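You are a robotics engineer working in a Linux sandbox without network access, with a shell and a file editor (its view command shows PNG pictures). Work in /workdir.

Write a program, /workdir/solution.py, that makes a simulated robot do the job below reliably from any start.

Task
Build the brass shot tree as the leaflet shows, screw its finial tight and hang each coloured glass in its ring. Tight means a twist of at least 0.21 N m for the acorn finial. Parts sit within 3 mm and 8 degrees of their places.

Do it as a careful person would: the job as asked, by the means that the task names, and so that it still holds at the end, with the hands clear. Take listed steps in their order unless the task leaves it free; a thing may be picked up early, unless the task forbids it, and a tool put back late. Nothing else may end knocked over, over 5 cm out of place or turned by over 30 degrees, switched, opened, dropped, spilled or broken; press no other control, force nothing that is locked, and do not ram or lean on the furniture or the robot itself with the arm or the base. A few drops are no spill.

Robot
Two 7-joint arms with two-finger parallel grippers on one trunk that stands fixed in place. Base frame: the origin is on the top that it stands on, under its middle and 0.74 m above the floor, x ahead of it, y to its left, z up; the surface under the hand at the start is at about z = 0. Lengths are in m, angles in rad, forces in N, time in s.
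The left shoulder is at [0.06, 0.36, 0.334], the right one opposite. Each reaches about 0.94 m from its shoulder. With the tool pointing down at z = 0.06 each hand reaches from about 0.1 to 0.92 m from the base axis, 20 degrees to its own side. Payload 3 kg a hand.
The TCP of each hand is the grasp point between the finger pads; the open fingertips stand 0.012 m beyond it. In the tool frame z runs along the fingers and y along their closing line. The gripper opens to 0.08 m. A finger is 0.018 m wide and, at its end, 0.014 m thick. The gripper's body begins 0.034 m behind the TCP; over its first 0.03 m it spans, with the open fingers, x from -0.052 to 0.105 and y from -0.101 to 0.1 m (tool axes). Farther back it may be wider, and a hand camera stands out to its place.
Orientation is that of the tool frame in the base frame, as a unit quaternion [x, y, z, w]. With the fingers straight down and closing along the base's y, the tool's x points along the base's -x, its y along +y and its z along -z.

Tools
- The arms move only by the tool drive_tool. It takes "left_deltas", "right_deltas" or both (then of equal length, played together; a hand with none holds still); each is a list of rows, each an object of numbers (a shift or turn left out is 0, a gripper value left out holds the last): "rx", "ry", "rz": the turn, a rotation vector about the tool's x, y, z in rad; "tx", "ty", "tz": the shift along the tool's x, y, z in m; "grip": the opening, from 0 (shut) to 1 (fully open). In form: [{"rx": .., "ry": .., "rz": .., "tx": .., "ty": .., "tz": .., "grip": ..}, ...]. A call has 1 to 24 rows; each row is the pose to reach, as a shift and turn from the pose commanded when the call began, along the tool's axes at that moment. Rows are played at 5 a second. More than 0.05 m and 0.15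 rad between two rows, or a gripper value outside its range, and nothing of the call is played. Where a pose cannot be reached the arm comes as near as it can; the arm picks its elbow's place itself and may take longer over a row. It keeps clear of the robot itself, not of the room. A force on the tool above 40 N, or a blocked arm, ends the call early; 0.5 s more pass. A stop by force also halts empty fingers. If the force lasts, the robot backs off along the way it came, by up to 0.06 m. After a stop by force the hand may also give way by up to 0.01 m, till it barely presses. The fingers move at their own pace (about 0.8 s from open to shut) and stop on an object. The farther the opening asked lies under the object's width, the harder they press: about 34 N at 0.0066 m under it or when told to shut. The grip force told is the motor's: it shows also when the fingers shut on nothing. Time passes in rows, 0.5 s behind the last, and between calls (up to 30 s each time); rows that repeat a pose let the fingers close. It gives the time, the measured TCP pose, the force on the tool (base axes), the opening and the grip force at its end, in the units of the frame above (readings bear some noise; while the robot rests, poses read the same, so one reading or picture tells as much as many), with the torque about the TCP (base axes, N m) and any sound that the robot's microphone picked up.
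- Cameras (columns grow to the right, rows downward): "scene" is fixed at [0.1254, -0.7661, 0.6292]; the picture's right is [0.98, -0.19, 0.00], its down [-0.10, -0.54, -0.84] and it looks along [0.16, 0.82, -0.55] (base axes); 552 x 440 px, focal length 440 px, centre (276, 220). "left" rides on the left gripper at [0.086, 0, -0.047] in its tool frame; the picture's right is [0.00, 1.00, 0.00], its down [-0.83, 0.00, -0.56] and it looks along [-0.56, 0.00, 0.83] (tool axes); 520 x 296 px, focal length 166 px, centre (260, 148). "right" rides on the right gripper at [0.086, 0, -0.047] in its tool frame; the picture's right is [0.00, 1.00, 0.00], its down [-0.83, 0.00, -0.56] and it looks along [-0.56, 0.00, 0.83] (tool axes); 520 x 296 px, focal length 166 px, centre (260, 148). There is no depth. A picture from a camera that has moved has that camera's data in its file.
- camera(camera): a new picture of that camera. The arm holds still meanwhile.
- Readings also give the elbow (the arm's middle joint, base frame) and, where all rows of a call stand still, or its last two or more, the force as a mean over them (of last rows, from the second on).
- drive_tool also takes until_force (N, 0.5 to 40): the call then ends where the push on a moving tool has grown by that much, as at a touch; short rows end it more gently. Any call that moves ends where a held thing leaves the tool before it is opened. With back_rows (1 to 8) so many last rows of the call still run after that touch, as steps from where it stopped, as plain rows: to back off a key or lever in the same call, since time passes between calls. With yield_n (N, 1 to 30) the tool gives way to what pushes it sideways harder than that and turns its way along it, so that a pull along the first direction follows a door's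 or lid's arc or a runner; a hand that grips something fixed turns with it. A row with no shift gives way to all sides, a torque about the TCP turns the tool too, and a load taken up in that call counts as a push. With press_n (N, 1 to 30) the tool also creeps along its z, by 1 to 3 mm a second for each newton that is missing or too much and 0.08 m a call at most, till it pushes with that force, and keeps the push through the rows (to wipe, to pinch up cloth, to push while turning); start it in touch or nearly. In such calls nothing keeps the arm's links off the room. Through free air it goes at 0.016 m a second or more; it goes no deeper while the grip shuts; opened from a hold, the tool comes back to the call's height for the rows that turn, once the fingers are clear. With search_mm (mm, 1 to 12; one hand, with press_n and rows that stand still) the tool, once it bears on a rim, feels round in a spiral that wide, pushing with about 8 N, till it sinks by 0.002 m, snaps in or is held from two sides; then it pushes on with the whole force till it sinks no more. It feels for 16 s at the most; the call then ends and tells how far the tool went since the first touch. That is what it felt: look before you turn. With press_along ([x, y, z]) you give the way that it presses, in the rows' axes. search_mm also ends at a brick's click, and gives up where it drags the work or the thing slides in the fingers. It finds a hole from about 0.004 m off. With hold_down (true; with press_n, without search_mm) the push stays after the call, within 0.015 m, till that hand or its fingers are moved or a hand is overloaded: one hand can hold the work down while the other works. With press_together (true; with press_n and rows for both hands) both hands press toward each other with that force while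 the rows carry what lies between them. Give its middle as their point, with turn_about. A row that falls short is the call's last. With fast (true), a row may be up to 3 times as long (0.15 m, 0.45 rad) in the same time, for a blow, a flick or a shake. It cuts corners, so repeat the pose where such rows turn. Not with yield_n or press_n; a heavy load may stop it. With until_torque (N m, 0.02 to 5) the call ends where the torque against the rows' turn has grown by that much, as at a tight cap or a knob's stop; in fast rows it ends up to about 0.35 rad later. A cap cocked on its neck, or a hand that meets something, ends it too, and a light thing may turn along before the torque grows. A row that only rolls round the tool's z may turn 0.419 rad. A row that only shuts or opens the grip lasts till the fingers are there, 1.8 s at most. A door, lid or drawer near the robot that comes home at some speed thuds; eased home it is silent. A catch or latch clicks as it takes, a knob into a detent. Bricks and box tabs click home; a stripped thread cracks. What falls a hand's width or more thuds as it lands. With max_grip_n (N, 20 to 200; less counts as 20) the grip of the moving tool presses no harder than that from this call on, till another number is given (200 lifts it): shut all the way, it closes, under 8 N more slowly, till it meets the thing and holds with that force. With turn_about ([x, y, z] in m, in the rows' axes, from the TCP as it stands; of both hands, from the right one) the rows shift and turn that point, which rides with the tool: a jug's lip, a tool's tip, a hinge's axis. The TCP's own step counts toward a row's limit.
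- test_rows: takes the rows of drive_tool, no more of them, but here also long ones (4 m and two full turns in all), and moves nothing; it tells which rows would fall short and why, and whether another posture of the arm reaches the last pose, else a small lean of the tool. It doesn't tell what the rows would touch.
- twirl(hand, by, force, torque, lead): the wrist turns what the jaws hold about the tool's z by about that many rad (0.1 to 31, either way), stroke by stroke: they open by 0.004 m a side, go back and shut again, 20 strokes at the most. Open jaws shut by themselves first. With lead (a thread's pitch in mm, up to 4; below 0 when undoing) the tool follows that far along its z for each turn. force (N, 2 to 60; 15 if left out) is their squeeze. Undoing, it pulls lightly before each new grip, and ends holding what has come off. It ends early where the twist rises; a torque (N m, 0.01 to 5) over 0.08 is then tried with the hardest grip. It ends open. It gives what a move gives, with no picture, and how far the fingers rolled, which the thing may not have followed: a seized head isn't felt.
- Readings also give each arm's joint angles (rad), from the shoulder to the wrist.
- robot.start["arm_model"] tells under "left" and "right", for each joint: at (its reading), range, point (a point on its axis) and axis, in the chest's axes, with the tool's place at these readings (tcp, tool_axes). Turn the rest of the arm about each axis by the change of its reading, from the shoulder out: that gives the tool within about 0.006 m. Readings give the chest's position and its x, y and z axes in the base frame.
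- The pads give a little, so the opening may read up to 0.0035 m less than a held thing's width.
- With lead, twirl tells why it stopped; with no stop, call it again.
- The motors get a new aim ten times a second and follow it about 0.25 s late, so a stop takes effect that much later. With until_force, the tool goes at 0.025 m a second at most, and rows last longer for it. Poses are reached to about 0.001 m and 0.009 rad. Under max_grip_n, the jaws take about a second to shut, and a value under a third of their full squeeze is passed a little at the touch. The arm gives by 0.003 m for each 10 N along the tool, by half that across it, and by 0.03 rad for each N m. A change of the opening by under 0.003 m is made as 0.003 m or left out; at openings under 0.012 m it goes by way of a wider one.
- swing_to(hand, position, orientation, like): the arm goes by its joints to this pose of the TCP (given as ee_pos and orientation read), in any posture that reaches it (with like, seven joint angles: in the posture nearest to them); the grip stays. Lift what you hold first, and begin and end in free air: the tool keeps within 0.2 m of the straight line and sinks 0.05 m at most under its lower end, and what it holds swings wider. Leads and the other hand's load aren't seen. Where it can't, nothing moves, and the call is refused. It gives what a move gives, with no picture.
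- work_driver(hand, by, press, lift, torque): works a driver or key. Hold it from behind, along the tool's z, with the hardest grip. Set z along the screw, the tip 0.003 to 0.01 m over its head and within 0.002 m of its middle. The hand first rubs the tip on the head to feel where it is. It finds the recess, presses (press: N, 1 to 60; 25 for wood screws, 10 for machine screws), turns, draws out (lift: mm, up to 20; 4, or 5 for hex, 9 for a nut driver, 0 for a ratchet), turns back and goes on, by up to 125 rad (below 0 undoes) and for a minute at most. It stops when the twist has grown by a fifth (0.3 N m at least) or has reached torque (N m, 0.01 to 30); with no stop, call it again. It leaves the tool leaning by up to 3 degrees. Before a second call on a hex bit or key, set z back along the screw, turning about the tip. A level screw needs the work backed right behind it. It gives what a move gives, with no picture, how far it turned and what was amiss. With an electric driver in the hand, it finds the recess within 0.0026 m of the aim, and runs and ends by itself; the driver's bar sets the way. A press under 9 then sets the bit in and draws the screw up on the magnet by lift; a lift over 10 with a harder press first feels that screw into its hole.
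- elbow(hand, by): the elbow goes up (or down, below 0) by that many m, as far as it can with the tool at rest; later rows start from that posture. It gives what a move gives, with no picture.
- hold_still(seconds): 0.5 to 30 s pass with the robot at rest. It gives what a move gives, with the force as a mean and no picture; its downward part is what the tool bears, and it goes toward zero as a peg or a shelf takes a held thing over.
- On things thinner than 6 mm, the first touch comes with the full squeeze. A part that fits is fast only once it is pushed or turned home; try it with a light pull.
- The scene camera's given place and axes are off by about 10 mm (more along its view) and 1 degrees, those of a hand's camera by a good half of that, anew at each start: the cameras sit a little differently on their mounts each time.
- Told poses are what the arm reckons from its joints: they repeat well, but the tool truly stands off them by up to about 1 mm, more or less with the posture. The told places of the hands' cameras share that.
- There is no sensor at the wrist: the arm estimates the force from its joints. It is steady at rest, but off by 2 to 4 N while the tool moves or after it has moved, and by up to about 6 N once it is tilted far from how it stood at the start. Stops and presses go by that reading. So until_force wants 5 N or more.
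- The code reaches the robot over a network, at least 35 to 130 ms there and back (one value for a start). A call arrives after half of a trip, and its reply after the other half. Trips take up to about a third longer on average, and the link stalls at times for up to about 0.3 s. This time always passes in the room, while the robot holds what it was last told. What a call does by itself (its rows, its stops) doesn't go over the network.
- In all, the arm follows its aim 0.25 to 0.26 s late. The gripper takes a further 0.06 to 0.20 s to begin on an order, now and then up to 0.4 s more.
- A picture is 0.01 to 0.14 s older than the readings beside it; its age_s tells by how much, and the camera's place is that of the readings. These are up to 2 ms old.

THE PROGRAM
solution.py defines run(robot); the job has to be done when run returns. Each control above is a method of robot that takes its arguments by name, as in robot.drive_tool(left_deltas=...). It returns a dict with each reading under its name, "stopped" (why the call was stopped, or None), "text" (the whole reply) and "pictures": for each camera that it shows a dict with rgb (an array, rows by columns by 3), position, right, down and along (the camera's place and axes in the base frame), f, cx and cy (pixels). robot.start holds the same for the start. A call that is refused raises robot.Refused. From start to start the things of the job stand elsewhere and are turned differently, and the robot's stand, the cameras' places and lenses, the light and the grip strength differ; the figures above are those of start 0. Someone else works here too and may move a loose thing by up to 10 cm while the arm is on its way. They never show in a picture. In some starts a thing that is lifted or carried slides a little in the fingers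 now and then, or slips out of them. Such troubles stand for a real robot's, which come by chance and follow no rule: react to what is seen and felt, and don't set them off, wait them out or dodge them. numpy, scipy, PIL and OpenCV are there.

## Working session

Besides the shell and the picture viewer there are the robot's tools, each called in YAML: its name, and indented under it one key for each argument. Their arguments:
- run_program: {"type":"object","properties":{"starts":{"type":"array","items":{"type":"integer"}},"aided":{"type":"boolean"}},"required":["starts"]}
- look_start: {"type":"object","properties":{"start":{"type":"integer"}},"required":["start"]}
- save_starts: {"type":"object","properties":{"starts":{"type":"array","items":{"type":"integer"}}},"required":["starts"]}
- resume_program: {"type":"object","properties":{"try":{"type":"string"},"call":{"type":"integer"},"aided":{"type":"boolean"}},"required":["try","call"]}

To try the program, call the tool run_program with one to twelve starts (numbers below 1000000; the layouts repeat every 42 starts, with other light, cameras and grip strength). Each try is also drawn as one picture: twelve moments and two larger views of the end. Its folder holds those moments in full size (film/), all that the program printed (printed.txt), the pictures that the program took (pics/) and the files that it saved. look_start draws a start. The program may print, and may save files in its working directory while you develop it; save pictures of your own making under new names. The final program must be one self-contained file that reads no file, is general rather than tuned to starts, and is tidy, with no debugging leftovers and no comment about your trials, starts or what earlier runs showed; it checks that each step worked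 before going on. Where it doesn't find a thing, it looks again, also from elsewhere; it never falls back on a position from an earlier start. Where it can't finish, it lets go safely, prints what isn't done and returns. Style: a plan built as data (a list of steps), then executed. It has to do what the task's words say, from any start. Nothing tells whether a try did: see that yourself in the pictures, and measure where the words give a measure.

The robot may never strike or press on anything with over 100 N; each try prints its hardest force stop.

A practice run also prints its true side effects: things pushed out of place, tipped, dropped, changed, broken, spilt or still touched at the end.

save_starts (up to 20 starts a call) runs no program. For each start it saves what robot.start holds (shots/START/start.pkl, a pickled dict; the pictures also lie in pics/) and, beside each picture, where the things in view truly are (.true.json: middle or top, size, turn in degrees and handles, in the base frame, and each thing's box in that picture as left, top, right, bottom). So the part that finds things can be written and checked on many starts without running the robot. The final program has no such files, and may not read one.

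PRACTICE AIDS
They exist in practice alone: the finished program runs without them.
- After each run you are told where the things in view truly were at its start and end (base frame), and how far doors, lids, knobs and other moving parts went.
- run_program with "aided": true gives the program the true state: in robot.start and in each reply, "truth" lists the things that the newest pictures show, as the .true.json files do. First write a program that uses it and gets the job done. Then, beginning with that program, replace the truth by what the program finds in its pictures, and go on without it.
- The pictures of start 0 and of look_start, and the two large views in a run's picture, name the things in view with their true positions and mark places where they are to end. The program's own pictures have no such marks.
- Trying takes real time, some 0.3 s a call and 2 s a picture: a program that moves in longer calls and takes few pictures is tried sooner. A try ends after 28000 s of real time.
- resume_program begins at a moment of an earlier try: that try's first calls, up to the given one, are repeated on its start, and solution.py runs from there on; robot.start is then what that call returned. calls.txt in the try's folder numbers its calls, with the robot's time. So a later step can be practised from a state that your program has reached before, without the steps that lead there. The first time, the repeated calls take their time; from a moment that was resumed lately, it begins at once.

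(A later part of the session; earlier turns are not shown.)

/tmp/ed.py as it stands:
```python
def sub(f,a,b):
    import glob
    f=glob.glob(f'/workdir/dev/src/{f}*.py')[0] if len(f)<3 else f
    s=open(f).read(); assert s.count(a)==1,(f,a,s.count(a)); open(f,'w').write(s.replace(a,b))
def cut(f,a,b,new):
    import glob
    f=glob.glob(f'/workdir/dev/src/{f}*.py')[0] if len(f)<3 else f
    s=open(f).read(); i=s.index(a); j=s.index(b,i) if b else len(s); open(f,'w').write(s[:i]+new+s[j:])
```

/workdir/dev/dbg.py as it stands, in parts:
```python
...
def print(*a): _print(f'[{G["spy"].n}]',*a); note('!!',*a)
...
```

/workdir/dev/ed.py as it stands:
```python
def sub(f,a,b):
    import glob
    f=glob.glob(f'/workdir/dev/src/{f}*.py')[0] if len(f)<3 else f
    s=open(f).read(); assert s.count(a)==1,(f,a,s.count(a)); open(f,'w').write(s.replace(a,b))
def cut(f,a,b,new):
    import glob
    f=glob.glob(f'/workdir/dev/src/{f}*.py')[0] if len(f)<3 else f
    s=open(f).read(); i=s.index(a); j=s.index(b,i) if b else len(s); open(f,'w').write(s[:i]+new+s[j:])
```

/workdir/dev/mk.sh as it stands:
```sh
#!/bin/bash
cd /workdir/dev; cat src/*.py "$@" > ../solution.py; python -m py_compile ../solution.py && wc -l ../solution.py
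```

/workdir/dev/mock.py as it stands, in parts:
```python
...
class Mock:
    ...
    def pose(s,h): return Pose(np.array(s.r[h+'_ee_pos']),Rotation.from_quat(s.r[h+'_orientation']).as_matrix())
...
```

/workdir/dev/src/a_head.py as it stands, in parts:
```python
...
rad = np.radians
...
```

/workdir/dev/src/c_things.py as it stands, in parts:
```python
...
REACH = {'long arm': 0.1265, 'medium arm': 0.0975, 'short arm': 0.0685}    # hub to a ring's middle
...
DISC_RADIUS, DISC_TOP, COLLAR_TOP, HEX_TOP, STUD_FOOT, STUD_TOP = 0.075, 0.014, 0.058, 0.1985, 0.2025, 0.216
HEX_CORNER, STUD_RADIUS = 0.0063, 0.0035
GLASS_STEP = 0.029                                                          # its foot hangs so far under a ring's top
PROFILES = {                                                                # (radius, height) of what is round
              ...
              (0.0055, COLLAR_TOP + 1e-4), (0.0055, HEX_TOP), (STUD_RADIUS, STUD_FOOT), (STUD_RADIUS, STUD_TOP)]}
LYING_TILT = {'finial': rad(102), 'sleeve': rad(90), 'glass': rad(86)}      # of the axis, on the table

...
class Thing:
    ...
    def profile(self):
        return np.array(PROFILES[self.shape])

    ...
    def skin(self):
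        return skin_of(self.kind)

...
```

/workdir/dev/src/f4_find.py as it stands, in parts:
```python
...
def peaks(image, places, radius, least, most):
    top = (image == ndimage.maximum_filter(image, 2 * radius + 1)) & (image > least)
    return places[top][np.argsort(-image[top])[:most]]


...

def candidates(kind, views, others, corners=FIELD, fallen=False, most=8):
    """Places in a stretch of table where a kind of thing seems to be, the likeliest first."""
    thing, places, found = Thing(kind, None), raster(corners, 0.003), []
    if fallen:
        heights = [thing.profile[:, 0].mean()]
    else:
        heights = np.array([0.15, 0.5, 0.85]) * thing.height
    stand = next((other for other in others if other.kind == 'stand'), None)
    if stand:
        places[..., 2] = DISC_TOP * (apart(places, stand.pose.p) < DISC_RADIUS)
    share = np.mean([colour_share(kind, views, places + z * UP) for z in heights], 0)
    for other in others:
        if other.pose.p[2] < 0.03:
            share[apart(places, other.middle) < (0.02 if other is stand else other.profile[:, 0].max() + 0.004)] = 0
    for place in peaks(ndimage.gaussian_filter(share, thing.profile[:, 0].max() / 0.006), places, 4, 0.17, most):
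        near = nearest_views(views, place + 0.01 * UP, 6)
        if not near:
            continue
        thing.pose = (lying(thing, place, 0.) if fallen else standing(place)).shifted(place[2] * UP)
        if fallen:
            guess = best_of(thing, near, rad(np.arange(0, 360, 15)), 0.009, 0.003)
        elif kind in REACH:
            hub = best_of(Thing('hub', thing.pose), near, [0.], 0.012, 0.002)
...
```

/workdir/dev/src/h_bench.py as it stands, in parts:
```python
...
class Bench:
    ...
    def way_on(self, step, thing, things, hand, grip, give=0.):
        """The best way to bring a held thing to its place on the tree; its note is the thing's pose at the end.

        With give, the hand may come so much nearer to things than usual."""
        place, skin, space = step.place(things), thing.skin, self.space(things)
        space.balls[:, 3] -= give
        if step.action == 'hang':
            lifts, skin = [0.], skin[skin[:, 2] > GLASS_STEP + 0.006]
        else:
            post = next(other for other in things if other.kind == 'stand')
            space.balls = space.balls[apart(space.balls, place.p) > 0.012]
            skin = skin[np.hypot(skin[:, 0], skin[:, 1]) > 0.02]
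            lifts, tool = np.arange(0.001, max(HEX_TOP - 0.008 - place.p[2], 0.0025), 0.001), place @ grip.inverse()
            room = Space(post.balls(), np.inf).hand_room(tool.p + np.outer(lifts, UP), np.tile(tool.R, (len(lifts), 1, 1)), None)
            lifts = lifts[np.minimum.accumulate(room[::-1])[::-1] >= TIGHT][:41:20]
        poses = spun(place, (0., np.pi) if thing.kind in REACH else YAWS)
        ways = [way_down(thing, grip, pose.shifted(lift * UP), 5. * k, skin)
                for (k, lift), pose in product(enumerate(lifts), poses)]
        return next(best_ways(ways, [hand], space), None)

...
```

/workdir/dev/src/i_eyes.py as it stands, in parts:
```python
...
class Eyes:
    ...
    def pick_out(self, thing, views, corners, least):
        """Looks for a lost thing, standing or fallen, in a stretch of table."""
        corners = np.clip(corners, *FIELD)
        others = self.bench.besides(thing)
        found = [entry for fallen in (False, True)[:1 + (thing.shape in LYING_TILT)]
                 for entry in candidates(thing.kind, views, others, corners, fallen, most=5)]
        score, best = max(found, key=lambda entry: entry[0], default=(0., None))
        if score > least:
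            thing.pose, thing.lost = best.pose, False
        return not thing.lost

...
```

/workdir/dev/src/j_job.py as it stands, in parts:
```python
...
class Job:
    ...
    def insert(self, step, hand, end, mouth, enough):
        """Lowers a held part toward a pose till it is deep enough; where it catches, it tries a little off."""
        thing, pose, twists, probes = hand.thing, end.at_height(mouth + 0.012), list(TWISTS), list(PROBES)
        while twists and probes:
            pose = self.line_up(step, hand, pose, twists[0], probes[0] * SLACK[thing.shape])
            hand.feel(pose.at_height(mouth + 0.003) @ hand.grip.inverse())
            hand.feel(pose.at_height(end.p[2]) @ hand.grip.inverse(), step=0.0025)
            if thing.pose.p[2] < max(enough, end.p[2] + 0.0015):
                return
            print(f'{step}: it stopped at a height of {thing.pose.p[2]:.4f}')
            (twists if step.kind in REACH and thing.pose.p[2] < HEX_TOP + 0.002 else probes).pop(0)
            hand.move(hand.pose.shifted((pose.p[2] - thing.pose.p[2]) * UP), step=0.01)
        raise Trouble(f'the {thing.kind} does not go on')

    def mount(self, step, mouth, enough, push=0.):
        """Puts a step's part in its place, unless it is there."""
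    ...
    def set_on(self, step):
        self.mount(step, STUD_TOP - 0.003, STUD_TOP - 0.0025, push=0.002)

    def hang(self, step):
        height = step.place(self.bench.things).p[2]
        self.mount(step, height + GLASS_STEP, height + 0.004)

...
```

```bash
cd /workdir/dev && python - <<'E'
from ed import *
sub('c',"GLASS_STEP = 0.029  ","GLASS_STEP = 0.035  ")
sub('c',"'glass': rad(86)}","'glass': rad(79)}")
sub('h',"lifts, skin = [0.], skin[skin[:, 2] > GLASS_STEP + 0.006]","lifts, skin = [0.005], skin[skin[:, 2] > GLASS_STEP]")
sub('j',"self.mount(step, height + GLASS_STEP, height + 0.004)","self.mount(step, height + GLASS_STEP, height + 0.01)")
sub('j',"STUD_TOP - 0.0025, push=0.002)","STUD_TOP - 0.0032, push=0.002)")
sub('j','''        while twists and probes:
''','''        shallow, stops = thing.kind == 'finial', []
        if shallow:                # it sinks so little that a touch well off the middle has to tell the stud's height
            probes[1:1] = [np.array([0, 4]), probes[0]]
        while twists and probes:
''')
sub('j','''            if thing.pose.p[2] < max(enough, end.p[2] + 0.0015):
                return
            print(f'{step}: it stopped at a height of {thing.pose.p[2]:.4f}')
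''','''            stops.append(hand.pose.p[2])
            sunk = shallow and stops[-1] < max(stops) - 0.003 and thing.pose.p[2] < STUD_TOP
            if sunk or thing.pose.p[2] < max(enough, end.p[2] + 0.0015):
                return
            print(f'{step}: it stopped at a height of {thing.pose.p[2]:.4f}')
''')
sub('f4',"fallen=False, most=8):","fallen=False):")
sub('f4',"    for place in peaks(ndimage.gaussian_filter(share, thing.profile[:, 0].max() / 0.006), places, 4, 0.17, most):",
"    share = ndimage.gaussian_filter(share, thing.profile[:, 0].max() / 0.006)\n    for place in peaks(share, places, 4, 0.17, 20 if kind in REACH else 8):")
sub('i',"corners, fallen, most=5)]","corners, fallen)]")
E
./mk.sh dbg.py; cat mock.py | head -120
```

```text
1973 ../solution.py
# kinematic mock of the robot and stub eyes: tests the job layer on all layouts
import sys,time,pickle,glob,json,traceback
exec(''.join(open(f).read() for f in sorted(glob.glob('/workdir/dev/src/*.py')))); exec(open('/workdir/dev/x_truth.py').read())
sys.path.insert(0,'/workdir/dev'); import util
class Mock:
    class Refused(Exception): pass
    def __init__(s,n):
        s.start=util.load(n); s.r={k:v for k,v in s.start.items() if k not in('pictures','truth')}; s.ch={h:Chain(s.start['arm_model'][h],np.array(s.start['chest position'])) for h in HANDS}; s.calls=0; s.pics=0; s.job=None; s.notes=[]
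    def pose(s,h): return Pose(np.array(s.r[h+'_ee_pos']),Rotation.from_quat(s.r[h+'_orientation']).as_matrix())
    def put(s,h,P,q):
        q2,ok=s.ch[h].follow(np.array(q)[None],P.p[None],P.R[None],8)
        if not ok[0]: s.notes.append('unreached'); p,R,_=s.ch[h].forward(q2); P=Pose(p[0],R[0])
        s.r[h+'_ee_pos']=P.p.tolist(); s.r[h+'_orientation']=Rotation.from_matrix(P.R).as_quat().tolist(); s.r[h+'_joint angles']=q2[0].tolist()
    def reply(s,stopped=None): s.calls+=1; return dict(s.r,stopped=stopped,text='')
    def drive_tool(s,**k):
        for h in HANDS:
            P=s.pose(h); last=Pose(np.zeros(3))
            rows=k.get(h+'_deltas',[]); assert len(rows)<=24
            for r in rows:
                d=Pose(np.array([r['tx'],r['ty'],r['tz']]),turn([r['rx'],r['ry'],r['rz']])); assert np.linalg.norm(d.p-last.p)<=0.05; last=d
                s.put(h,P@d,s.r[h+'_joint angles'])
                if 'grip' in r:
                    g=r['grip']*0.08
                    if g==0:
                        t=min(s.job.bench.things,key=lambda t:np.linalg.norm(t.middle-P.p)); g=np.ptp(span(t,P.inverse()@t.pose)); s.notes.append(h[0].upper()+':'+t.kind.split()[0][:3]+('%+d'%np.degrees(np.arctan2(-P.R[2,0],-P.R[2,2])) if P.R[2,2]>-0.999 else ''))
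                    s.r[h+'_finger_gap']=g
        return s.reply()
    def swing_to(s,hand,position,orientation,like): s.put(hand,Pose(np.array(position),Rotation.from_quat(orientation).as_matrix()),like); return s.reply()
    def twirl(s,**k): return s.reply('the twist at the wrist rose to the torque asked for')
class V: pass
class StubEyes(Eyes):
    def look(s,hand): v=V(); v.hand=hand; hand.robot.pics+=1; return v
    def survey(s,stray):
        b=s.bench; s.tour(); T=s.T; C=[]; L=[]
        b.things=[from_truth(t,s.dir) for t in T if t['name'] in NAMES]; b.stand=[t for t in b.things if t.kind=='stand'][0]; b.stand.placed=True
        for k in set(PARTS):
            for _ in range(PARTS.count(k)-sum(t.kind==k for t in b.things)): b.hands[0].robot.notes.append('(no '+k+')'); b.things.append(Thing(k,standing(max(raster([[0.2,-0.3],[0.45,0.4]],0.02).reshape(-1,3),key=lambda p:min(apart(t.balls(),p).min() for t in b.things)))))
        for t in T:
            if 'leaflet' in t['name']: L.append(leaflet_balls(standing([t['centre'][0]-0.0965,t['centre'][1]],wrap(rad(t['yaw']+90),np.pi)))); b.wall=t['centre'][0]+0.11 if 'tree' in t['name'] else b.wall
            elif t['name'] not in NAMES and max(t['size'][:2])<0.1 and t['foot_top_z'][1]>0.035:
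                r=max(t['size'][:2])/2+0.008; top=max(0.08,t['foot_top_z'][1]+0.01)
                C+=[padded(circle(rr,z,step=0.012)+at_height(t['centre'],0),0.008) for rr,z in [(r,z) for z in np.arange(top,0,-0.012)]+[(r/2,top)]]
        b.leaflets=np.concatenate(L or [np.zeros((0,4))]); b.clutter=np.concatenate(C) if C else np.zeros((0,4)); s.look_at_post()
        P=np.concatenate([t.balls() for t in b.things]); b.spots=raster([[0.05,P[:,1].min()+0.01],[0.55,P[:,1].max()]],0.02).reshape(-1,3)
    def confirm(s,thing,*a,**k): thing.lost=False; return True
    def check_neighbours(s,*a): pass
    def check_grip(s,v): return True
    def sight(s,step,v): return step.place(s.bench.things)
def trial(n,direction=None):
    m=Mock(n); job=m.job=Job(m); e=job.eyes=StubEyes(job.bench); e.T=util.truth(n); e.dir=np.random.default_rng(n+SEED).uniform(0,6.28) if direction is None else direction; t0=time.time(); TT=[]
    try:
        for step in PLAN: t1=time.time(); job.carry_out(step); TT.append(time.time()-t1)
        job.let_go(); res='ok'
    except Trouble as t: res='FAIL '+str(t)
    print(n,res,'calls',m.calls,'pics',m.pics,'cpu %.0f (lay %.0f)'%(time.time()-t0,TT[1]),*m.notes,flush=True); return job
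SEED=int(sys.argv[2]) if len(sys.argv)>2 else 0; TRIES=2
if __name__=='__main__':
    for n in eval(sys.argv[1]): trial(n)
```

```bash
cd /workdir/dev && (OMP_NUM_THREADS=1 nohup python mock.py "range(42)" 5 > /tmp/mock5.txt 2>&1 &)
```

```text
(no output)
```

run_program:
  starts: [10,1,5,13,22,38]
  aided: true

```text
start 10: the program ran to its end; ended at 1099 s after 530 calls; force stops 0; side effects: none; picture: runs/035_start10/film.png
truly, at the start (base frame, m): tree stand middle [0.354, -0.015, 0.108], turned -73.0 degrees; long tree arm middle [0.275, 0.13, 0.009], turned 0.0 degrees; spacer sleeve middle [0.307, -0.162, 0.023], turned 41.0 degrees; green shooter glass middle [0.21, -0.096, 0.029], turned -135.0 degrees; medium tree arm middle [0.305, 0.2, 0.009], turned 1.0 degrees; spacer sleeve middle [0.336, -0.332, 0.023], turned -108.0 degrees; orange shooter glass middle [0.412, -0.327, 0.029], turned 92.0 degrees; orange shooter glass middle [0.014, -0.177, 0.029], turned 30.0 degrees; short tree arm middle [0.239, 0.323, 0.009], turned 141.0 degrees; blue shooter glass middle [0.21, -0.241, 0.029], turned -165.0 degrees; blue shooter glass middle [0.337, -0.228, 0.029], turned -91.0 degrees; acorn finial middle [0.279, -0.337, 0.012], turned -102.0 degrees; shot tree leaflet middle [0.563, -0.142, 0.133], turned -89.0 degrees; red dasher bottle middle [0.365, -0.425, 0.05], turned -90.0 degrees; small rye bottle middle [0.39, -0.515, 0.07], turned -90.0 degrees; mist pump middle [0.26, -0.435, 0.057], turned -90.0 degrees
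truly, at the end (base frame, m): 
[119] thread the medium arm: the medium arm slipped out of the right hand
[129] pick_out medium arm True like 0.90 from (421.0 233.0 153.5) to (418.7 247.3 8.9) upright ERR (-0.3 0.3 -0.1) yaw -0.3 tilt 0/0
[192] thread the short arm: the short arm is not where it was
[205] pick_out short arm True like 0.75 from (239.1 323.1 8.9) to (257.7 276.7 8.9) upright ERR (-1.3 -0.3 -0.1) yaw 0.5 tilt 0/0
[236] aside finial
[236] aside orange glass
[257] aside blue glass
[269] set_on the finial: the blue glass slipped out of the left hand
[280] pick_out blue glass False like 0.01 from (336.8 -229.6 49.7) to (336.8 -229.6 49.7) upright ERR (126.8 11.4 20.7) tilt 0/0
[295] pick_out blue glass False like 0.02 from (336.8 -229.6 49.7) to (336.8 -229.6 49.7) upright 
[312] pick_out blue glass False like 0.02 from (336.8 -229.6 49.7) to (336.8 -229.6 49.7) upright 
[312] set_on the finial: the blue glass was not found
[321] pick_out blue glass False like 0.01 from (336.8 -229.6 49.7) to (336.8 -229.6 49.7) upright 
[335] pick_out blue glass False like 0.02 from (336.8 -229.6 49.7) to (336.8 -229.6 49.7) upright 
[351] pick_out blue glass True like 0.41 from (336.8 -229.6 49.7) to (316.2 444.0 29.0) upright 
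[351] aside finial
[351] aside blue glass
[528] aside orange glass
[528] hang the orange glass: there is no way to take the orange glass
[528] aside orange glass
[528] hang the orange glass: there is no way to take the orange glass
[528] aside orange glass
[528] hang the orange glass: there is no way to take the orange glass
[528] aside orange glass
[528] hang the orange glass: there is no way to take the orange glass
[528] aside orange glass
[528] hang the orange glass: there is no way to take the orange glass
[528] aside orange glass
[528] hang the orange glass: there is no way to take the orange glass
[528] aside orange glass
[528] hang the orange glass: there is no way to take the orange glass
[528] Stopped: could not hang the orange glass. Not done: hang the orange glass, hang the blue glass, hang the blue glass, inspect the parts.

start 1: the program ran to its end; ended at 879 s after 420 calls; force stops 0; side effects: none; picture: runs/035_start1/film.png
truly, at the start (base frame, m): tree stand middle [0.392, 0.042, 0.108], turned 165.0 degrees; long tree arm middle [0.385, 0.183, 0.009], turned -2.0 degrees; spacer sleeve middle [0.174, -0.167, 0.023], turned -178.0 degrees; green shooter glass middle [0.443, -0.109, 0.029], turned -150.0 degrees; green shooter glass middle [0.168, -0.293, 0.029], turned -115.0 degrees; medium tree arm middle [0.303, 0.257, 0.009], turned 0.0 degrees; spacer sleeve middle [0.242, -0.172, 0.023], turned 5.0 degrees; orange shooter glass middle [0.525, -0.099, 0.029], turned 68.0 degrees; short tree arm middle [0.369, 0.388, 0.009], turned 130.0 degrees; blue shooter glass middle [0.359, -0.154, 0.029], turned 1.0 degrees; blue shooter glass middle [0.453, -0.302, 0.029], turned -154.0 degrees; acorn finial middle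 [0.219, -0.061, 0.012], turned 137.0 degrees; shot tree leaflet middle [0.674, -0.11, 0.133], turned -90.0 degrees; small rye bottle middle [0.49, -0.465, 0.07], turned -90.0 degrees; red dasher bottle middle [0.465, -0.375, 0.05], turned -90.0 degrees; mist pump middle [0.36, -0.385, 0.057], turned -90.0 degrees
truly, at the end (base frame, m): tree stand middle [0.392, 0.042, 0.108], turned 165.0 degrees; long tree arm middle [0.391, 0.042, 0.067], turned 45.0 degrees; spacer sleeve middle [0.391, 0.042, 0.163], turned -177.0 degrees; green shooter glass middle [0.481, 0.132, 0.056], turned -121.0 degrees; green shooter glass middle [0.168, -0.293, 0.029], turned -115.0 degrees; medium tree arm middle [0.392, 0.042, 0.131], turned -75.0 degrees; spacer sleeve middle [0.391, 0.042, 0.099], turned 61.0 degrees; orange shooter glass middle [0.06, -0.123, 0.029], turned -4.0 degrees; orange shooter glass middle [0.525, -0.099, 0.029], turned 68.0 degrees; short tree arm middle [0.391, 0.042, 0.195], turned 167.0 degrees; blue shooter glass middle [0.359, -0.154, 0.029], turned 1.0 degrees; blue shooter glass middle [0.453, -0.302, 0.029], turned -154.0 degrees; acorn finial middle [0.392, 0.042, 0.225], turned 28.0 degrees; copper stirring spoon middle [0.237, -0.727, 0.021], turned -90.0 degrees; spoon holder middle [0.237, -0.72, 0.013], turned -90.0 degrees; bar board middle [0.38, -0.73, 0.022], turned -90.0 degrees
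[202] set_on the finial: the short arm is not where it was
[222] set_on the finial: the short arm is not where it was
[246] set_on the finial: it stopped at a height of 0.2143
[257] set_on the finial: it stopped at a height of 0.2172
[319] hang the green glass: the hand met something on its way to the green glass
[328] pick_out green glass True like 0.77 from (166.9 -292.8 29.0) to (167.4 -294.0 29.0) upright ERR (-0.6 -1.0 -0.0) tilt 0/0
[337] hang the green glass: the hand met something on its way to the green glass
[346] pick_out green glass True like 0.73 from (167.2 -292.5 29.0) to (167.3 -293.9 29.0) upright ERR (-0.7 -0.9 0.0) tilt 0/0
[355] hang the green glass: the hand met something on its way to the green glass
[364] pick_out green glass True like 0.74 from (167.1 -292.7 29.0) to (167.6 -294.1 29.0) upright ERR (-0.4 -1.1 -0.0) tilt 0/0
[373] hang the green glass: the hand met something on its way to the green glass
[382] pick_out green glass True like 0.72 from (167.1 -292.6 29.0) to (167.8 -293.6 29.0) upright ERR (-0.2 -0.6 -0.0) tilt 0/0
[391] hang the green glass: the left arm fell short
[402] hang the green glass: the hand met something on its way to the green glass
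[410] pick_out green glass True like 0.70 from (167.6 -293.0 29.0) to (167.9 -294.2 29.0) upright ERR (-0.1 -1.2 -0.0) tilt 0/0
[416] hang the green glass: the hand met something on its way to the green glass
[416] Stopped: could not hang the green glass. Not done: hang the green glass, hang the orange glass, hang the orange glass, hang the blue glass, hang the blue glass, inspect the parts.

start 5: the program ran to its end; ended at 522 s after 236 calls; force stops 0; side effects: none; picture: runs/035_start5/film.png
truly, at the start (base frame, m): tree stand middle [0.318, 0.074, 0.108], turned 89.0 degrees; long tree arm middle [0.523, 0.252, 0.009], turned -25.0 degrees; spacer sleeve middle [0.463, 0.139, 0.023], turned -102.0 degrees; green shooter glass middle [0.174, 0.008, 0.029], turned 37.0 degrees; green shooter glass middle [0.419, -0.044, 0.029], turned 4.0 degrees; medium tree arm middle [0.316, 0.471, 0.009], turned 11.0 degrees; spacer sleeve middle [0.13, 0.226, 0.023], turned -113.0 degrees; orange shooter glass middle [0.502, -0.003, 0.029], turned 137.0 degrees; orange shooter glass middle [0.371, -0.127, 0.029], turned -35.0 degrees; short tree arm middle [0.325, 0.38, 0.009], turned 0.0 degrees; blue shooter glass middle [0.467, -0.178, 0.029], turned -7.0 degrees; blue shooter glass middle [0.269, -0.147, 0.029], turned -11.0 degrees; acorn finial middle [0.23, 0.205, 0.012], turned 124.0 degrees; absinthe glass middle [0.42, 0.645, 0.053], turned -90.0 degrees; shot tree leaflet middle [0.674, -0.06, 0.133], turned -90.0 degrees; pewter saucer middle [0.31, 0.645, 0.007], turned -90.0 degrees
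truly, at the end (base frame, m): tree stand middle [0.318, 0.074, 0.108], turned 89.0 degrees; long tree arm middle [0.523, 0.252, 0.009], turned -25.0 degrees; spacer sleeve middle [0.463, 0.139, 0.023], turned -102.0 degrees; green shooter glass middle [0.174, 0.008, 0.029], turned 37.0 degrees; green shooter glass middle [0.501, 0.42, 0.029], turned -148.0 degrees; medium tree arm middle [0.316, 0.471, 0.009], turned 11.0 degrees; spacer sleeve middle [0.13, 0.226, 0.023], turned -113.0 degrees; orange shooter glass middle [0.502, -0.003, 0.029], turned 137.0 degrees; orange shooter glass middle [0.371, -0.127, 0.029], turned -35.0 degrees; short tree arm middle [0.325, 0.38, 0.009], turned 0.0 degrees; blue shooter glass middle [0.467, -0.178, 0.029], turned -7.0 degrees; blue shooter glass middle [0.269, -0.147, 0.029], turned -11.0 degrees; acorn finial middle [0.335, 0.3, 0.012], turned -57.0 degrees; absinthe glass middle [0.42, 0.745, 0.053], turned -90.0 degrees; copper stirring spoon middle [0.237, -0.677, 0.021], turned -90.0 degrees; absinthe glass middle [0.42, 0.645, 0.053], turned -90.0 degrees
[48] aside finial
[69] aside green glass
[90] aside green glass
[112] thread the long arm: the long arm is not where it was
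[120] pick_out long arm True like 0.85 from (522.6 252.5 8.9) to (522.3 252.0 8.9) upright ERR (-0.7 0.0 -0.1) yaw 0.0 tilt 0/0
[125] thread the long arm: the long arm is not where it was
[133] pick_out long arm True like 0.60 from (522.3 252.0 8.9) to (522.5 252.2 8.9) upright ERR (-0.5 0.2 -0.1) yaw 0.1 tilt 0/0
[138] thread the long arm: the long arm is not where it was
[147] pick_out long arm False like 0.75 from (522.5 252.2 8.9) to (522.5 252.2 8.9) upright ERR (-0.5 0.2 -0.1) yaw 0.1 tilt 0/0
[167] pick_out long arm True like 0.83 from (522.5 252.2 8.9) to (522.6 252.3 8.9) upright ERR (-0.4 0.3 -0.1) yaw 0.1 tilt 0/0
[172] thread the long arm: the long arm is not where it was
[181] pick_out long arm True like 0.85 from (522.6 252.3 8.9) to (522.5 251.8 8.9) upright ERR (-0.5 -0.2 -0.1) yaw 0.1 tilt 0/0
[186] thread the long arm: the long arm is not where it was
[195] pick_out long arm True like 0.85 from (522.5 251.8 8.9) to (522.5 251.8 8.9) upright ERR (-0.5 -0.2 -0.1) yaw 0.2 tilt 0/0
[199] thread the long arm: the long arm is not where it was
[208] pick_out long arm False like 0.41 from (522.5 251.8 8.9) to (522.5 251.8 8.9) upright ERR (-0.5 -0.2 -0.1) yaw 0.2 tilt 0/0
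[229] pick_out long arm True like 0.83 from (522.5 251.8 8.9) to (522.3 252.4 8.9) upright ERR (-0.7 0.4 -0.1) yaw 0.1 tilt 0/0
[234] thread the long arm: the long arm is not where it was
[234] Stopped: could not thread the long arm. Not done: thread the long arm, thread the sleeve, thread the medium arm, thread the sleeve, thread the short arm, set_on the finial, tighten the finial, hang the green glass, hang the green glass, hang the orange glass, hang the orange glass, hang the blue glass, hang the blue glass, inspect the parts.

start 13: the program ran to its end; ended at 951 s after 449 calls; force stops 0; side effects: none; picture: runs/035_start13/film.png
truly, at the start (base frame, m): tree stand middle [0.357, 0.061, 0.108], turned -92.0 degrees; long tree arm middle [0.375, 0.18, 0.009], turned 0.0 degrees; spacer sleeve middle [0.205, 0.243, 0.023], turned 52.0 degrees; green shooter glass middle [0.398, -0.085, 0.029], turned 7.0 degrees; green shooter glass middle [0.222, -0.001, 0.029], turned -172.0 degrees; medium tree arm middle [0.416, 0.255, 0.009], turned 1.0 degrees; spacer sleeve middle [0.129, 0.013, 0.023], turned 28.0 degrees; orange shooter glass middle [0.473, -0.22, 0.029], turned 51.0 degrees; orange shooter glass middle [0.495, 0.0, 0.029], turned -55.0 degrees; short tree arm middle [0.278, 0.376, 0.009], turned 15.0 degrees; blue shooter glass middle [0.523, -0.104, 0.029], turned 177.0 degrees; blue shooter glass middle [0.266, -0.285, 0.029], turned 89.0 degrees; acorn finial middle [0.288, -0.129, 0.012], turned 26.0 degrees; shot tree leaflet middle [0.674, -0.11, 0.133], turned -90.0 degrees; red dasher bottle middle [0.465, -0.375, 0.05], turned -90.0 degrees; small rye bottle middle [0.49, -0.465, 0.07], turned -90.0 degrees
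truly, at the end (base frame, m): 
[49] aside orange glass
[64] thread the long arm: the orange glass slipped out of the left hand
[74] pick_out orange glass False like 0.04 from (494.9 1.2 261.2) to (494.9 1.2 261.2) upright 
[91] pick_out orange glass False like 0.04 from (494.9 1.2 261.2) to (494.9 1.2 261.2) upright 
[107] pick_out orange glass False like 0.04 from (494.9 1.2 261.2) to (494.9 1.2 261.2) upright 
[107] thread the long arm: the orange glass was not found
[116] pick_out orange glass False like 0.03 from (494.9 1.2 261.2) to (494.9 1.2 261.2) upright 
[135] pick_out orange glass False like 0.04 from (494.9 1.2 261.2) to (494.9 1.2 261.2) upright 
[151] pick_out orange glass True like 0.43 from (494.9 1.2 261.2) to (431.8 -70.9 29.0) upright 
[157] thread the long arm: the long arm is not where it was
[166] pick_out long arm True like 0.89 from (374.8 180.1 8.9) to (293.3 198.8 8.9) upright 
[329] set_on the finial: it stopped at a height of 0.2138
[339] set_on the finial: it stopped at a height of 0.2167
[349] set_on the finial: it stopped at a height of 0.2140
[358] set_on the finial: it stopped at a height of 0.2166
[392] aside green glass
[447] aside orange glass
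[447] aside green glass
[447] aside orange glass
[447] hang the green glass: there is no way to take the orange glass
[447] aside orange glass
[447] aside green glass
[447] aside orange glass
[447] hang the green glass: there is no way to take the orange glass
[447] aside orange glass
[447] aside green glass
[447] aside orange glass
[447] hang the green glass: there is no way to take the orange glass
[447] aside orange glass
[447] aside green glass
[447] aside orange glass
[447] hang the green glass: there is no way to take the orange glass
[447] aside orange glass
[447] aside green glass
[447] aside orange glass
[447] hang the green glass: there is no way to take the orange glass
[447] aside orange glass
[447] aside green glass
[447] aside orange glass
[447] hang the green glass: there is no way to take the orange glass
[447] aside orange glass
[447] aside green glass
[447] aside orange glass
[447] hang the green glass: there is no way to take the orange glass
[447] Stopped: could not hang the green glass. Not done: hang the green glass, hang the orange glass, hang the orange glass, hang the blue glass, hang the blue glass, inspect the parts.

start 22: the program ran to its end; ended at 336 s after 171 calls; force stops 0; side effects: none; picture: runs/035_start22/film.png
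truly, at the start (base frame, m): tree stand middle [0.308, 0.053, 0.108], turned -95.0 degrees; long tree arm middle [0.371, 0.178, 0.009], turned 1.0 degrees; spacer sleeve middle [0.068, -0.054, 0.023], turned -73.0 degrees; green shooter glass middle [0.358, -0.172, 0.029], turned 84.0 degrees; green shooter glass middle [0.233, -0.172, 0.029], turned 86.0 degrees; medium tree arm middle [0.407, 0.254, 0.009], turned -2.0 degrees; spacer sleeve middle [0.101, 0.071, 0.023], turned -138.0 degrees; orange shooter glass middle [0.494, -0.289, 0.029], turned -154.0 degrees; orange shooter glass middle [0.386, -0.271, 0.029], turned -87.0 degrees; short tree arm middle [0.29, 0.381, 0.009], turned 136.0 degrees; blue shooter glass middle [0.472, -0.075, 0.029], turned -137.0 degrees; blue shooter glass middle [0.327, -0.087, 0.029], turned -134.0 degrees; acorn finial middle [0.441, 0.039, 0.012], turned 45.0 degrees; shot tree leaflet middle [0.674, -0.11, 0.133], turned -90.0 degrees; absinthe glass middle [0.42, 0.595, 0.053], turned -90.0 degrees; absinthe glass middle [0.42, 0.695, 0.053], turned -90.0 degrees
truly, at the end (base frame, m): tree stand middle [0.308, 0.053, 0.108], turned -95.0 degrees; long tree arm middle [0.308, 0.053, 0.067], turned 33.0 degrees; spacer sleeve middle [0.068, -0.054, 0.023], turned -73.0 degrees; green shooter glass middle [0.358, -0.172, 0.029], turned 84.0 degrees; green shooter glass middle [0.233, -0.172, 0.029], turned 86.0 degrees; medium tree arm middle [0.308, 0.053, 0.131], turned -96.0 degrees; spacer sleeve middle [0.308, 0.053, 0.099], turned -68.0 degrees; orange shooter glass middle [0.494, -0.289, 0.029], turned -154.0 degrees; orange shooter glass middle [0.386, -0.271, 0.029], turned -87.0 degrees; short tree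 arm middle [0.29, 0.381, 0.009], turned 136.0 degrees; blue shooter glass middle [0.472, -0.075, 0.029], turned -137.0 degrees; blue shooter glass middle [0.327, -0.087, 0.029], turned -134.0 degrees; acorn finial middle [0.424, 0.407, 0.012], turned -87.0 degrees; copper stirring spoon middle [0.237, -0.727, 0.021], turned -90.0 degrees; absinthe glass middle [0.42, 0.695, 0.053], turned -90.0 degrees; spoon holder middle [0.237, -0.72, 0.013], turned -90.0 degrees
[49] aside finial
[79] pick_out finial True like 0.66 from (421.2 413.0 12.7) to (424.5 407.7 12.7) lying ERR (0.5 0.7 0.7) tilt 102/101
[107] thread the long arm: the long arm is not seen in its place
[169] aside sleeve
[169] thread the sleeve: there is no way to take the sleeve
[169] aside sleeve
[169] thread the sleeve: there is no way to take the sleeve
[169] aside sleeve
[169] thread the sleeve: there is no way to take the sleeve
[169] aside sleeve
[169] thread the sleeve: there is no way to take the sleeve
[169] aside sleeve
[169] thread the sleeve: there is no way to take the sleeve
[169] aside sleeve
[169] thread the sleeve: there is no way to take the sleeve
[169] aside sleeve
[169] thread the sleeve: there is no way to take the sleeve
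[169] Stopped: could not thread the sleeve. Not done: thread the sleeve, thread the short arm, set_on the finial, tighten the finial, hang the green glass, hang the green glass, hang the orange glass, hang the orange glass, hang the blue glass, hang the blue glass, inspect the parts.

start 38: the program ran to its end; ended at 1339 s after 485 calls; force stops 0; side effects: none; picture: runs/035_start38/film.png
truly, at the start (base frame, m): tree stand middle [0.35, 0.114, 0.108], turned 107.0 degrees; long tree arm middle [0.529, 0.111, 0.009], turned 90.0 degrees; spacer sleeve middle [0.473, 0.209, 0.023], turned 162.0 degrees; green shooter glass middle [0.318, -0.207, 0.029], turned -115.0 degrees; green shooter glass middle [0.271, -0.099, 0.029], turned -42.0 degrees; medium tree arm middle [0.312, 0.317, 0.009], turned 0.0 degrees; spacer sleeve middle [0.416, -0.006, 0.023], turned -91.0 degrees; orange shooter glass middle [0.216, -0.178, 0.029], turned 172.0 degrees; orange shooter glass middle [0.37, -0.08, 0.029], turned 23.0 degrees; short tree arm middle [0.511, 0.39, 0.009], turned 175.0 degrees; blue shooter glass middle [0.456, -0.102, 0.029], turned 168.0 degrees; blue shooter glass middle [0.446, -0.249, 0.029], turned -163.0 degrees; acorn finial middle [0.202, 0.077, 0.012], turned -169.0 degrees; shot tree leaflet middle [0.674, -0.06, 0.133], turned -90.0 degrees; red dasher bottle middle [0.465, -0.325, 0.05], turned -90.0 degrees; mist pump middle [0.36, -0.335, 0.057], turned -90.0 degrees
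truly, at the end (base frame, m): tree stand middle [0.35, 0.114, 0.108], turned 106.0 degrees; long tree arm middle [0.35, 0.114, 0.067], turned -16.0 degrees; spacer sleeve middle [0.35, 0.114, 0.163], turned 132.0 degrees; green shooter glass middle [0.318, -0.207, 0.029], turned -115.0 degrees; green shooter glass middle [0.385, 0.379, 0.029], turned 36.0 degrees; medium tree arm middle [0.35, 0.114, 0.131], turned 43.0 degrees; orange shooter glass middle [0.216, -0.178, 0.029], turned 172.0 degrees; orange shooter glass middle [0.37, -0.08, 0.029], turned 23.0 degrees; short tree arm middle [0.35, 0.114, 0.195], turned 106.0 degrees; blue shooter glass middle [0.456, -0.102, 0.029], turned 168.0 degrees; blue shooter glass middle [0.446, -0.249, 0.029], turned -163.0 degrees; acorn finial middle [0.35, 0.114, 0.225], turned -7.0 degrees; absinthe glass middle [0.42, 0.745, 0.053], turned -90.0 degrees; copper stirring spoon middle [0.237, -0.677, 0.021], turned -90.0 degrees; slotted spoon middle [0.212, 0.677, 0.016], turned -90.0 degrees; absinthe glass middle [0.42, 0.645, 0.053], turned -90.0 degrees
[181] aside finial
[216] pick_out finial True like 0.64 from (458.1 351.3 12.7) to (453.6 352.2 12.7) lying ERR (-0.4 1.2 0.7) tilt 102/101
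[240] set_on the finial: it stopped at a height of 0.2134
[250] set_on the finial: it stopped at a height of 0.2144
[260] set_on the finial: it stopped at a height of 0.2139
[268] set_on the finial: it stopped at a height of 0.2144
[300] tighten the finial: the finial is not tight
[315] tighten the finial: the finial is not tight
[336] hang the green glass: the green glass is not where it was
[347] pick_out green glass True like 0.78 from (271.2 -98.9 29.0) to (290.3 -15.9 29.0) upright ERR (-0.7 -0.9 -0.0) tilt 0/0
[365] hang the green glass: the long arm is not where it was
[385] hang the green glass: the long arm is not where it was
[405] hang the green glass: the long arm is not where it was
[425] hang the green glass: the long arm is not where it was
[445] hang the green glass: the long arm is not where it was
[465] hang the green glass: the long arm is not where it was
[465] Stopped: could not hang the green glass. Not done: hang the green glass, hang the green glass, hang the orange glass, hang the orange glass, hang the blue glass, hang the blue glass, inspect the parts.
```

```bash
cut -c1-220 /tmp/mock5.txt | grep -E "^[0-9]+ (ok|FAIL)" | cut -c1-90; cd /workdir/runs; grep -n -A12 "GRASP long arm" 035_start5/log.txt | cut -c1-170 | head -60
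```

```text
0 ok calls 305 pics 88 cpu 71 (lay 11) R:lon-11 L:sle R:med L:sle+24 R:sho+24 L:gre+12 L:f
1 ok calls 284 pics 84 cpu 177 (lay 54) (no orange glass) L:lon-12 L:sle L:med-24 L:sle+12
2 ok calls 339 pics 100 cpu 104 (lay 39) L:sle-24 R:lon L:sle R:med L:sle L:sho-36 L:gre-1
3 ok calls 297 pics 88 cpu 61 (lay 12) R:sle-48 R:fin L:lon R:sle R:med L:sle R:sho+12 L:f
4 ok calls 302 pics 88 cpu 82 (lay 20) L:gre-12 L:lon R:sle L:med R:sle-12 R:sho+24 L:gre-
5 ok calls 350 pics 100 cpu 83 (lay 18) L:fin-41 L:gre L:lon L:sle-11 L:med-24 R:sle+24 R:
6 ok calls 332 pics 100 cpu 67 (lay 9) R:sle+24 L:blu-24 L:lon-24 R:sle L:med-12 R:sle L:s
7 FAIL could not thread the sleeve calls 90 pics 29 cpu 40 (lay 17) L:lon L:sle-12 L:med-2
8 ok calls 280 pics 84 cpu 52 (lay 13) R:lon R:sle-11 R:med L:sle L:sho-24 L:fin+12 R:fin+
9 ok calls 299 pics 88 cpu 58 (lay 15) R:ora-12 L:lon-12 L:sle L:med L:sle-12 R:sho+12 L:f
10 FAIL could not hang the orange glass calls 282 pics 77 cpu 40 (lay 11) (no green glass)
11 ok calls 347 pics 100 cpu 69 (lay 13) R:lon L:sle-12 R:med+24 R:ora-36 R:sle-62 L:sho-2
12 ok calls 299 pics 88 cpu 65 (lay 15) (no orange glass) L:lon L:sle-12 R:med L:sle L:sho
13 ok calls 291 pics 84 cpu 55 (lay 15) R:ora-12 L:lon-12 R:sle+24 L:med R:sle+12 R:sho+24
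14 ok calls 279 pics 88 cpu 53 (lay 14) R:lon R:sle L:med-24 L:sle-12 L:sho-36 R:gre-12 R:
15 ok calls 288 pics 88 cpu 59 (lay 16) R:fin+12 L:ora-12 L:lon L:sle R:med-24 R:sle L:sho
16 FAIL could not hang the blue glass calls 250 pics 75 cpu 47 (lay 13) (no blue glass) L:
17 ok calls 311 pics 92 cpu 69 (lay 14) L:gre-12 R:lon R:sle-12 R:med L:sle-11 R:sho R:fin
18 ok calls 288 pics 84 cpu 46 (lay 14) R:lon-12 L:sle L:med-24 R:sle L:sho-24 R:fin L:fin
19 ok calls 363 pics 100 cpu 61 (lay 16) L:blu L:blu+24 R:lon L:sle R:med L:sle R:sho+12 L
20 FAIL could not hang the orange glass calls 297 pics 85 cpu 148 (lay 17) (no short arm) 
21 ok calls 284 pics 88 cpu 58 (lay 11) R:lon L:sle R:med L:sle L:sho-24 L:gre-12 L:fin-23
22 FAIL could not thread the sleeve calls 82 pics 29 cpu 38 (lay 16) R:lon-11 R:sle-24 R:m
23 ok calls 340 pics 100 cpu 73 (lay 11) L:blu R:lon R:sle+12 R:med+11 R:sle+36 L:sho-12 L
24 ok calls 289 pics 88 cpu 56 (lay 13) R:fin-12 R:lon L:sle R:med+11 R:sle-12 R:sho+12 R:
25 ok calls 296 pics 88 cpu 62 (lay 15) R:blu-24 L:lon-12 R:sle R:med R:sle+12 R:sho+24 L:
26 ok calls 311 pics 92 cpu 82 (lay 20) L:lon R:sle L:med-11 R:sle L:sho-12 L:gre-12 L:ora
27 ok calls 297 pics 88 cpu 45 (lay 10) L:lon-12 R:sle+24 R:med L:sle+36 L:sho-24 L:fin-12
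28 ok calls 285 pics 88 cpu 63 (lay 13) L:gre-24 R:lon-12 R:sle-24 R:med L:sle L:sho-24 L:
29 ok calls 283 pics 84 cpu 49 (lay 13) R:fin-12 L:lon R:sle L:med-12 R:sle L:sho-12 R:fin
30 ok calls 268 pics 80 cpu 52 (lay 13) (no orange glass) (no finial) R:lon R:sle R:med-24
31 ok calls 293 pics 92 cpu 67 (lay 13) R:lon-12 R:sle+24 L:med-11 L:sle-62 L:sho-12 L:blu
32 ok calls 280 pics 80 cpu 52 (lay 15) (no short arm) R:lon L:sle R:med R:sle+11 R:sho L:
33 ok calls 288 pics 88 cpu 51 (lay 15) (no blue glass) (no green glass) R:lon-12 R:sle-24
34 FAIL could not hang the green glass calls 280 pics 82 cpu 116 (lay 14) L:sle-62 L:lon-2
35 ok calls 281 pics 84 cpu 64 (lay 17) L:sle-11 R:lon L:sle R:med-24 L:sle L:sho-24 L:fin
36 ok calls 281 pics 80 cpu 40 (lay 12) L:lon L:sle+11 R:med L:sle+12 L:sho-36 R:fin-6 L:g
37 ok calls 295 pics 88 cpu 48 (lay 11) (no sleeve) L:gre R:lon L:sle R:med L:sle R:sho+24
38 ok calls 284 pics 84 cpu 54 (lay 11) L:lon R:sle L:med-24 L:sle+36 L:sho R:fin-24 L:fin
39 ok calls 294 pics 91 cpu 56 (lay 13) R:ora+24 R:blu+36 L:lon-12 R:sle L:med-24 L:sle-62
40 ok calls 321 pics 92 cpu 64 (lay 16) L:blu-12 R:blu L:lon-12 R:sle-12 L:med-12 R:sle L:
41 ok calls 261 pics 80 cpu 47 (lay 14) (no blue glass) (no finial) L:lon R:sle-12 R:med L
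150:  GRASP long arm left (522.6 252.5 21.1) yaw 80 tilt -24 cost 18.3 out 2
151-    [109] swing l [0.5366, 0.3312, 0.35] F[0.7, 0.3, -1.4] g0.0666 t252.6 
152-    [110] drive l [0.5366, 0.3309, 0.35] F[0.8, 0.2, -1.1] g0.0465 t253.8 
153-    [111] drive l [0.5353, 0.3306, 0.0972] F[0.4, 0.3, -0.9] g0.0465 t256.1 
154-    [112] pic 26 left
155-  confirm long arm False like 0.23 shift (0.0 0.0 0.0) ERR (-0.4 0.5 -0.1) yaw 0.1 tilt 0/0
156-!! thread the long arm: the long arm is not where it was
157-    [113] drive l [0.5364, 0.331, 0.3504] F[0.6, 0.6, -1.8] g0.0465 t258.7 
158-    [114] swing l [0.4574, 0.1097, 0.3502] F[1.1, 0.4, 0.1] g0.0465 t262.1 
159-    [115] drive l [0.4578, 0.1097, 0.3502] F[1.6, 0.3, 0.1] g0.0801 t263.4 
160-    [116] pic 27 left
161-    [117] swing l [0.6138, 0.1552, 0.3499] F[0.4, -1.0, -0.7] g0.0801 t266.2 
162-    [118] pic 28 left
--
166:  GRASP long arm left (522.3 252.0 21.1) yaw 80 tilt -24 cost 18.3 out 2
167-    [121] swing l [0.5235, 0.3234, 0.3413] F[0.5, -0.3, -1.3] g0.0801 t280.4 
168-    [122] swing l [0.5361, 0.3304, 0.3504] F[-0.7, 0.3, -1.6] g0.0801 t282.6 
169-    [123] drive l [0.5361, 0.3303, 0.3504] F[-0.7, 0.2, -1.4] g0.0459 t283.8 
170-    [124] drive l [0.5364, 0.331, 0.0967] F[1.2, -0.1, -1.4] g0.0459 t286.1 
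171-    [125] pic 30 left
172-  confirm long arm False like 0.25 shift (0.0 0.0 0.0) ERR (-0.7 0.0 -0.1) yaw 0.0 tilt 0/0
173-!! thread the long arm: the long arm is not where it was
174-    [126] drive l [0.5362, 0.3317, 0.3504] F[-0.1, 0.9, -1.6] g0.0459 t288.7 
175-    [127] swing l [0.4819, 0.3062, 0.3499] F[0.0, 0.1, -1.1] g0.0459 t291.9 
176-    [128] drive l [0.4819, 0.3062, 0.3499] F[0.0, 0.4, -0.9] g0.0801 t293.1 
177-    [129] pic 31 left
178-    [130] swing l [0.4632, 0.0675, 0.35] F[0.5, -0.1, 0.0] g0.0801 t295.6 
--
183:  GRASP long arm left (522.5 252.2 21.1) yaw 80 tilt -24 cost 18.3 out 2
184-    [134] swing l [0.5688, 0.2986, 0.3394] F[0.2, 0.4, -1.0] g0.0801 t311.3 
185-    [135] swing l [0.5365, 0.3311, 0.3501] F[1.5, -0.2, -1.6] g0.0801 t313.9 
186-    [136] drive l [0.5366, 0.331, 0.35] F[1.3, -0.2, -1.8] g0.0459 t315.1 
187-    [137] drive l [0.536, 0.3314, 0.0972] F[-0.6, 0.3, -1.1] g0.0459 t317.3 
188-    [138] pic 34 left
189-  confirm long arm False like 0.25 shift (0.0 0.0 0.0) ERR (-0.5 0.2 -0.1) yaw 0.1 tilt 0/0
190-!! thread the long arm: the long arm is not where it was
191-    [139] drive l [0.5365, 0.3315, 0.3502] F[-0.5, 0.5, -2.0] g0.0459 t319.8 
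192-    [140] swing l [0.575, 0.2811, 0.3396] F[-0.1, 0.4, -0.2] g0.0459 t322.7 
193-    [141] swing l [0.6207, 0.1936, 0.3499] F[-0.2, -1.2, -2.1] g0.0459 t325.4 
194-    [142] drive l [0.6207, 0.1937, 0.35] F[-0.3, -1.2, -2.2] g0.0801 t326.6 
195-    [143] pic 35 left
--
222:  GRASP long arm left (522.6 252.3 21.1) yaw 80 tilt -24 cost 18.3 out 2
223-    [168] swing l [0.5762, 0.0205, 0.3847] F[0.3, -0.1, -1.1] g0.0801 t378.7 
224-    [169] swing l [0.5358, 0.3309, 0.3498] F[0.7, 0.7, -1.7] g0.0801 t380.8 
225-    [170] drive l [0.5367, 0.3307, 0.3505] F[0.2, 1.2, -1.4] g0.0459 t382.8 
226-    [171] drive l [0.5362, 0.3319, 0.0967] F[-0.4, 0.7, -0.7] g0.0459 t385.0 
227-    [172] pic 45 left
228-  confirm long arm False like 0.25 shift (0.0 0.0 0.0) ERR (-0.4 0.3 -0.1) yaw 0.1 tilt 0/0
229-!! thread the long arm: the long arm is not where it was
230-    [173] drive l [0.5349, 0.3312, 0.3502] F[0.7, 1.1, -1.6] g0.0459 t387.5 
231-    [174] swing l [0.5413, 0.3263, 0.3411] F[0.4, 0.0, -0.5] g0.0459 t389.9 
232-    [175] swing l [0.5639, 0.3263, 0.3504] F[0.9, 0.0, -0.2] g0.0459 t392.0 
233-    [176] drive l [0.5639, 0.3264, 0.3502] F[0.8, 0.2, -0.4] g0.0801 t393.3 
234-    [177] pic 46 left
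--
240:  GRASP long arm left (522.5 251.8 21.1) yaw 80 tilt -24 cost 18.4 out 2
241-    [182] swing l [0.57, 0.2471, 0.3402] F[0.2, -1.1, -0.9] g0.0801 t407.6 
242-    [183] swing l [0.5357, 0.3304, 0.3496] F[0.5, 0.2, -1.8] g0.0801 t410.1 
243-    [184] drive l [0.5357, 0.3304, 0.3498] F[0.6, 0.3, -1.7] g0.0459 t411.4 
```

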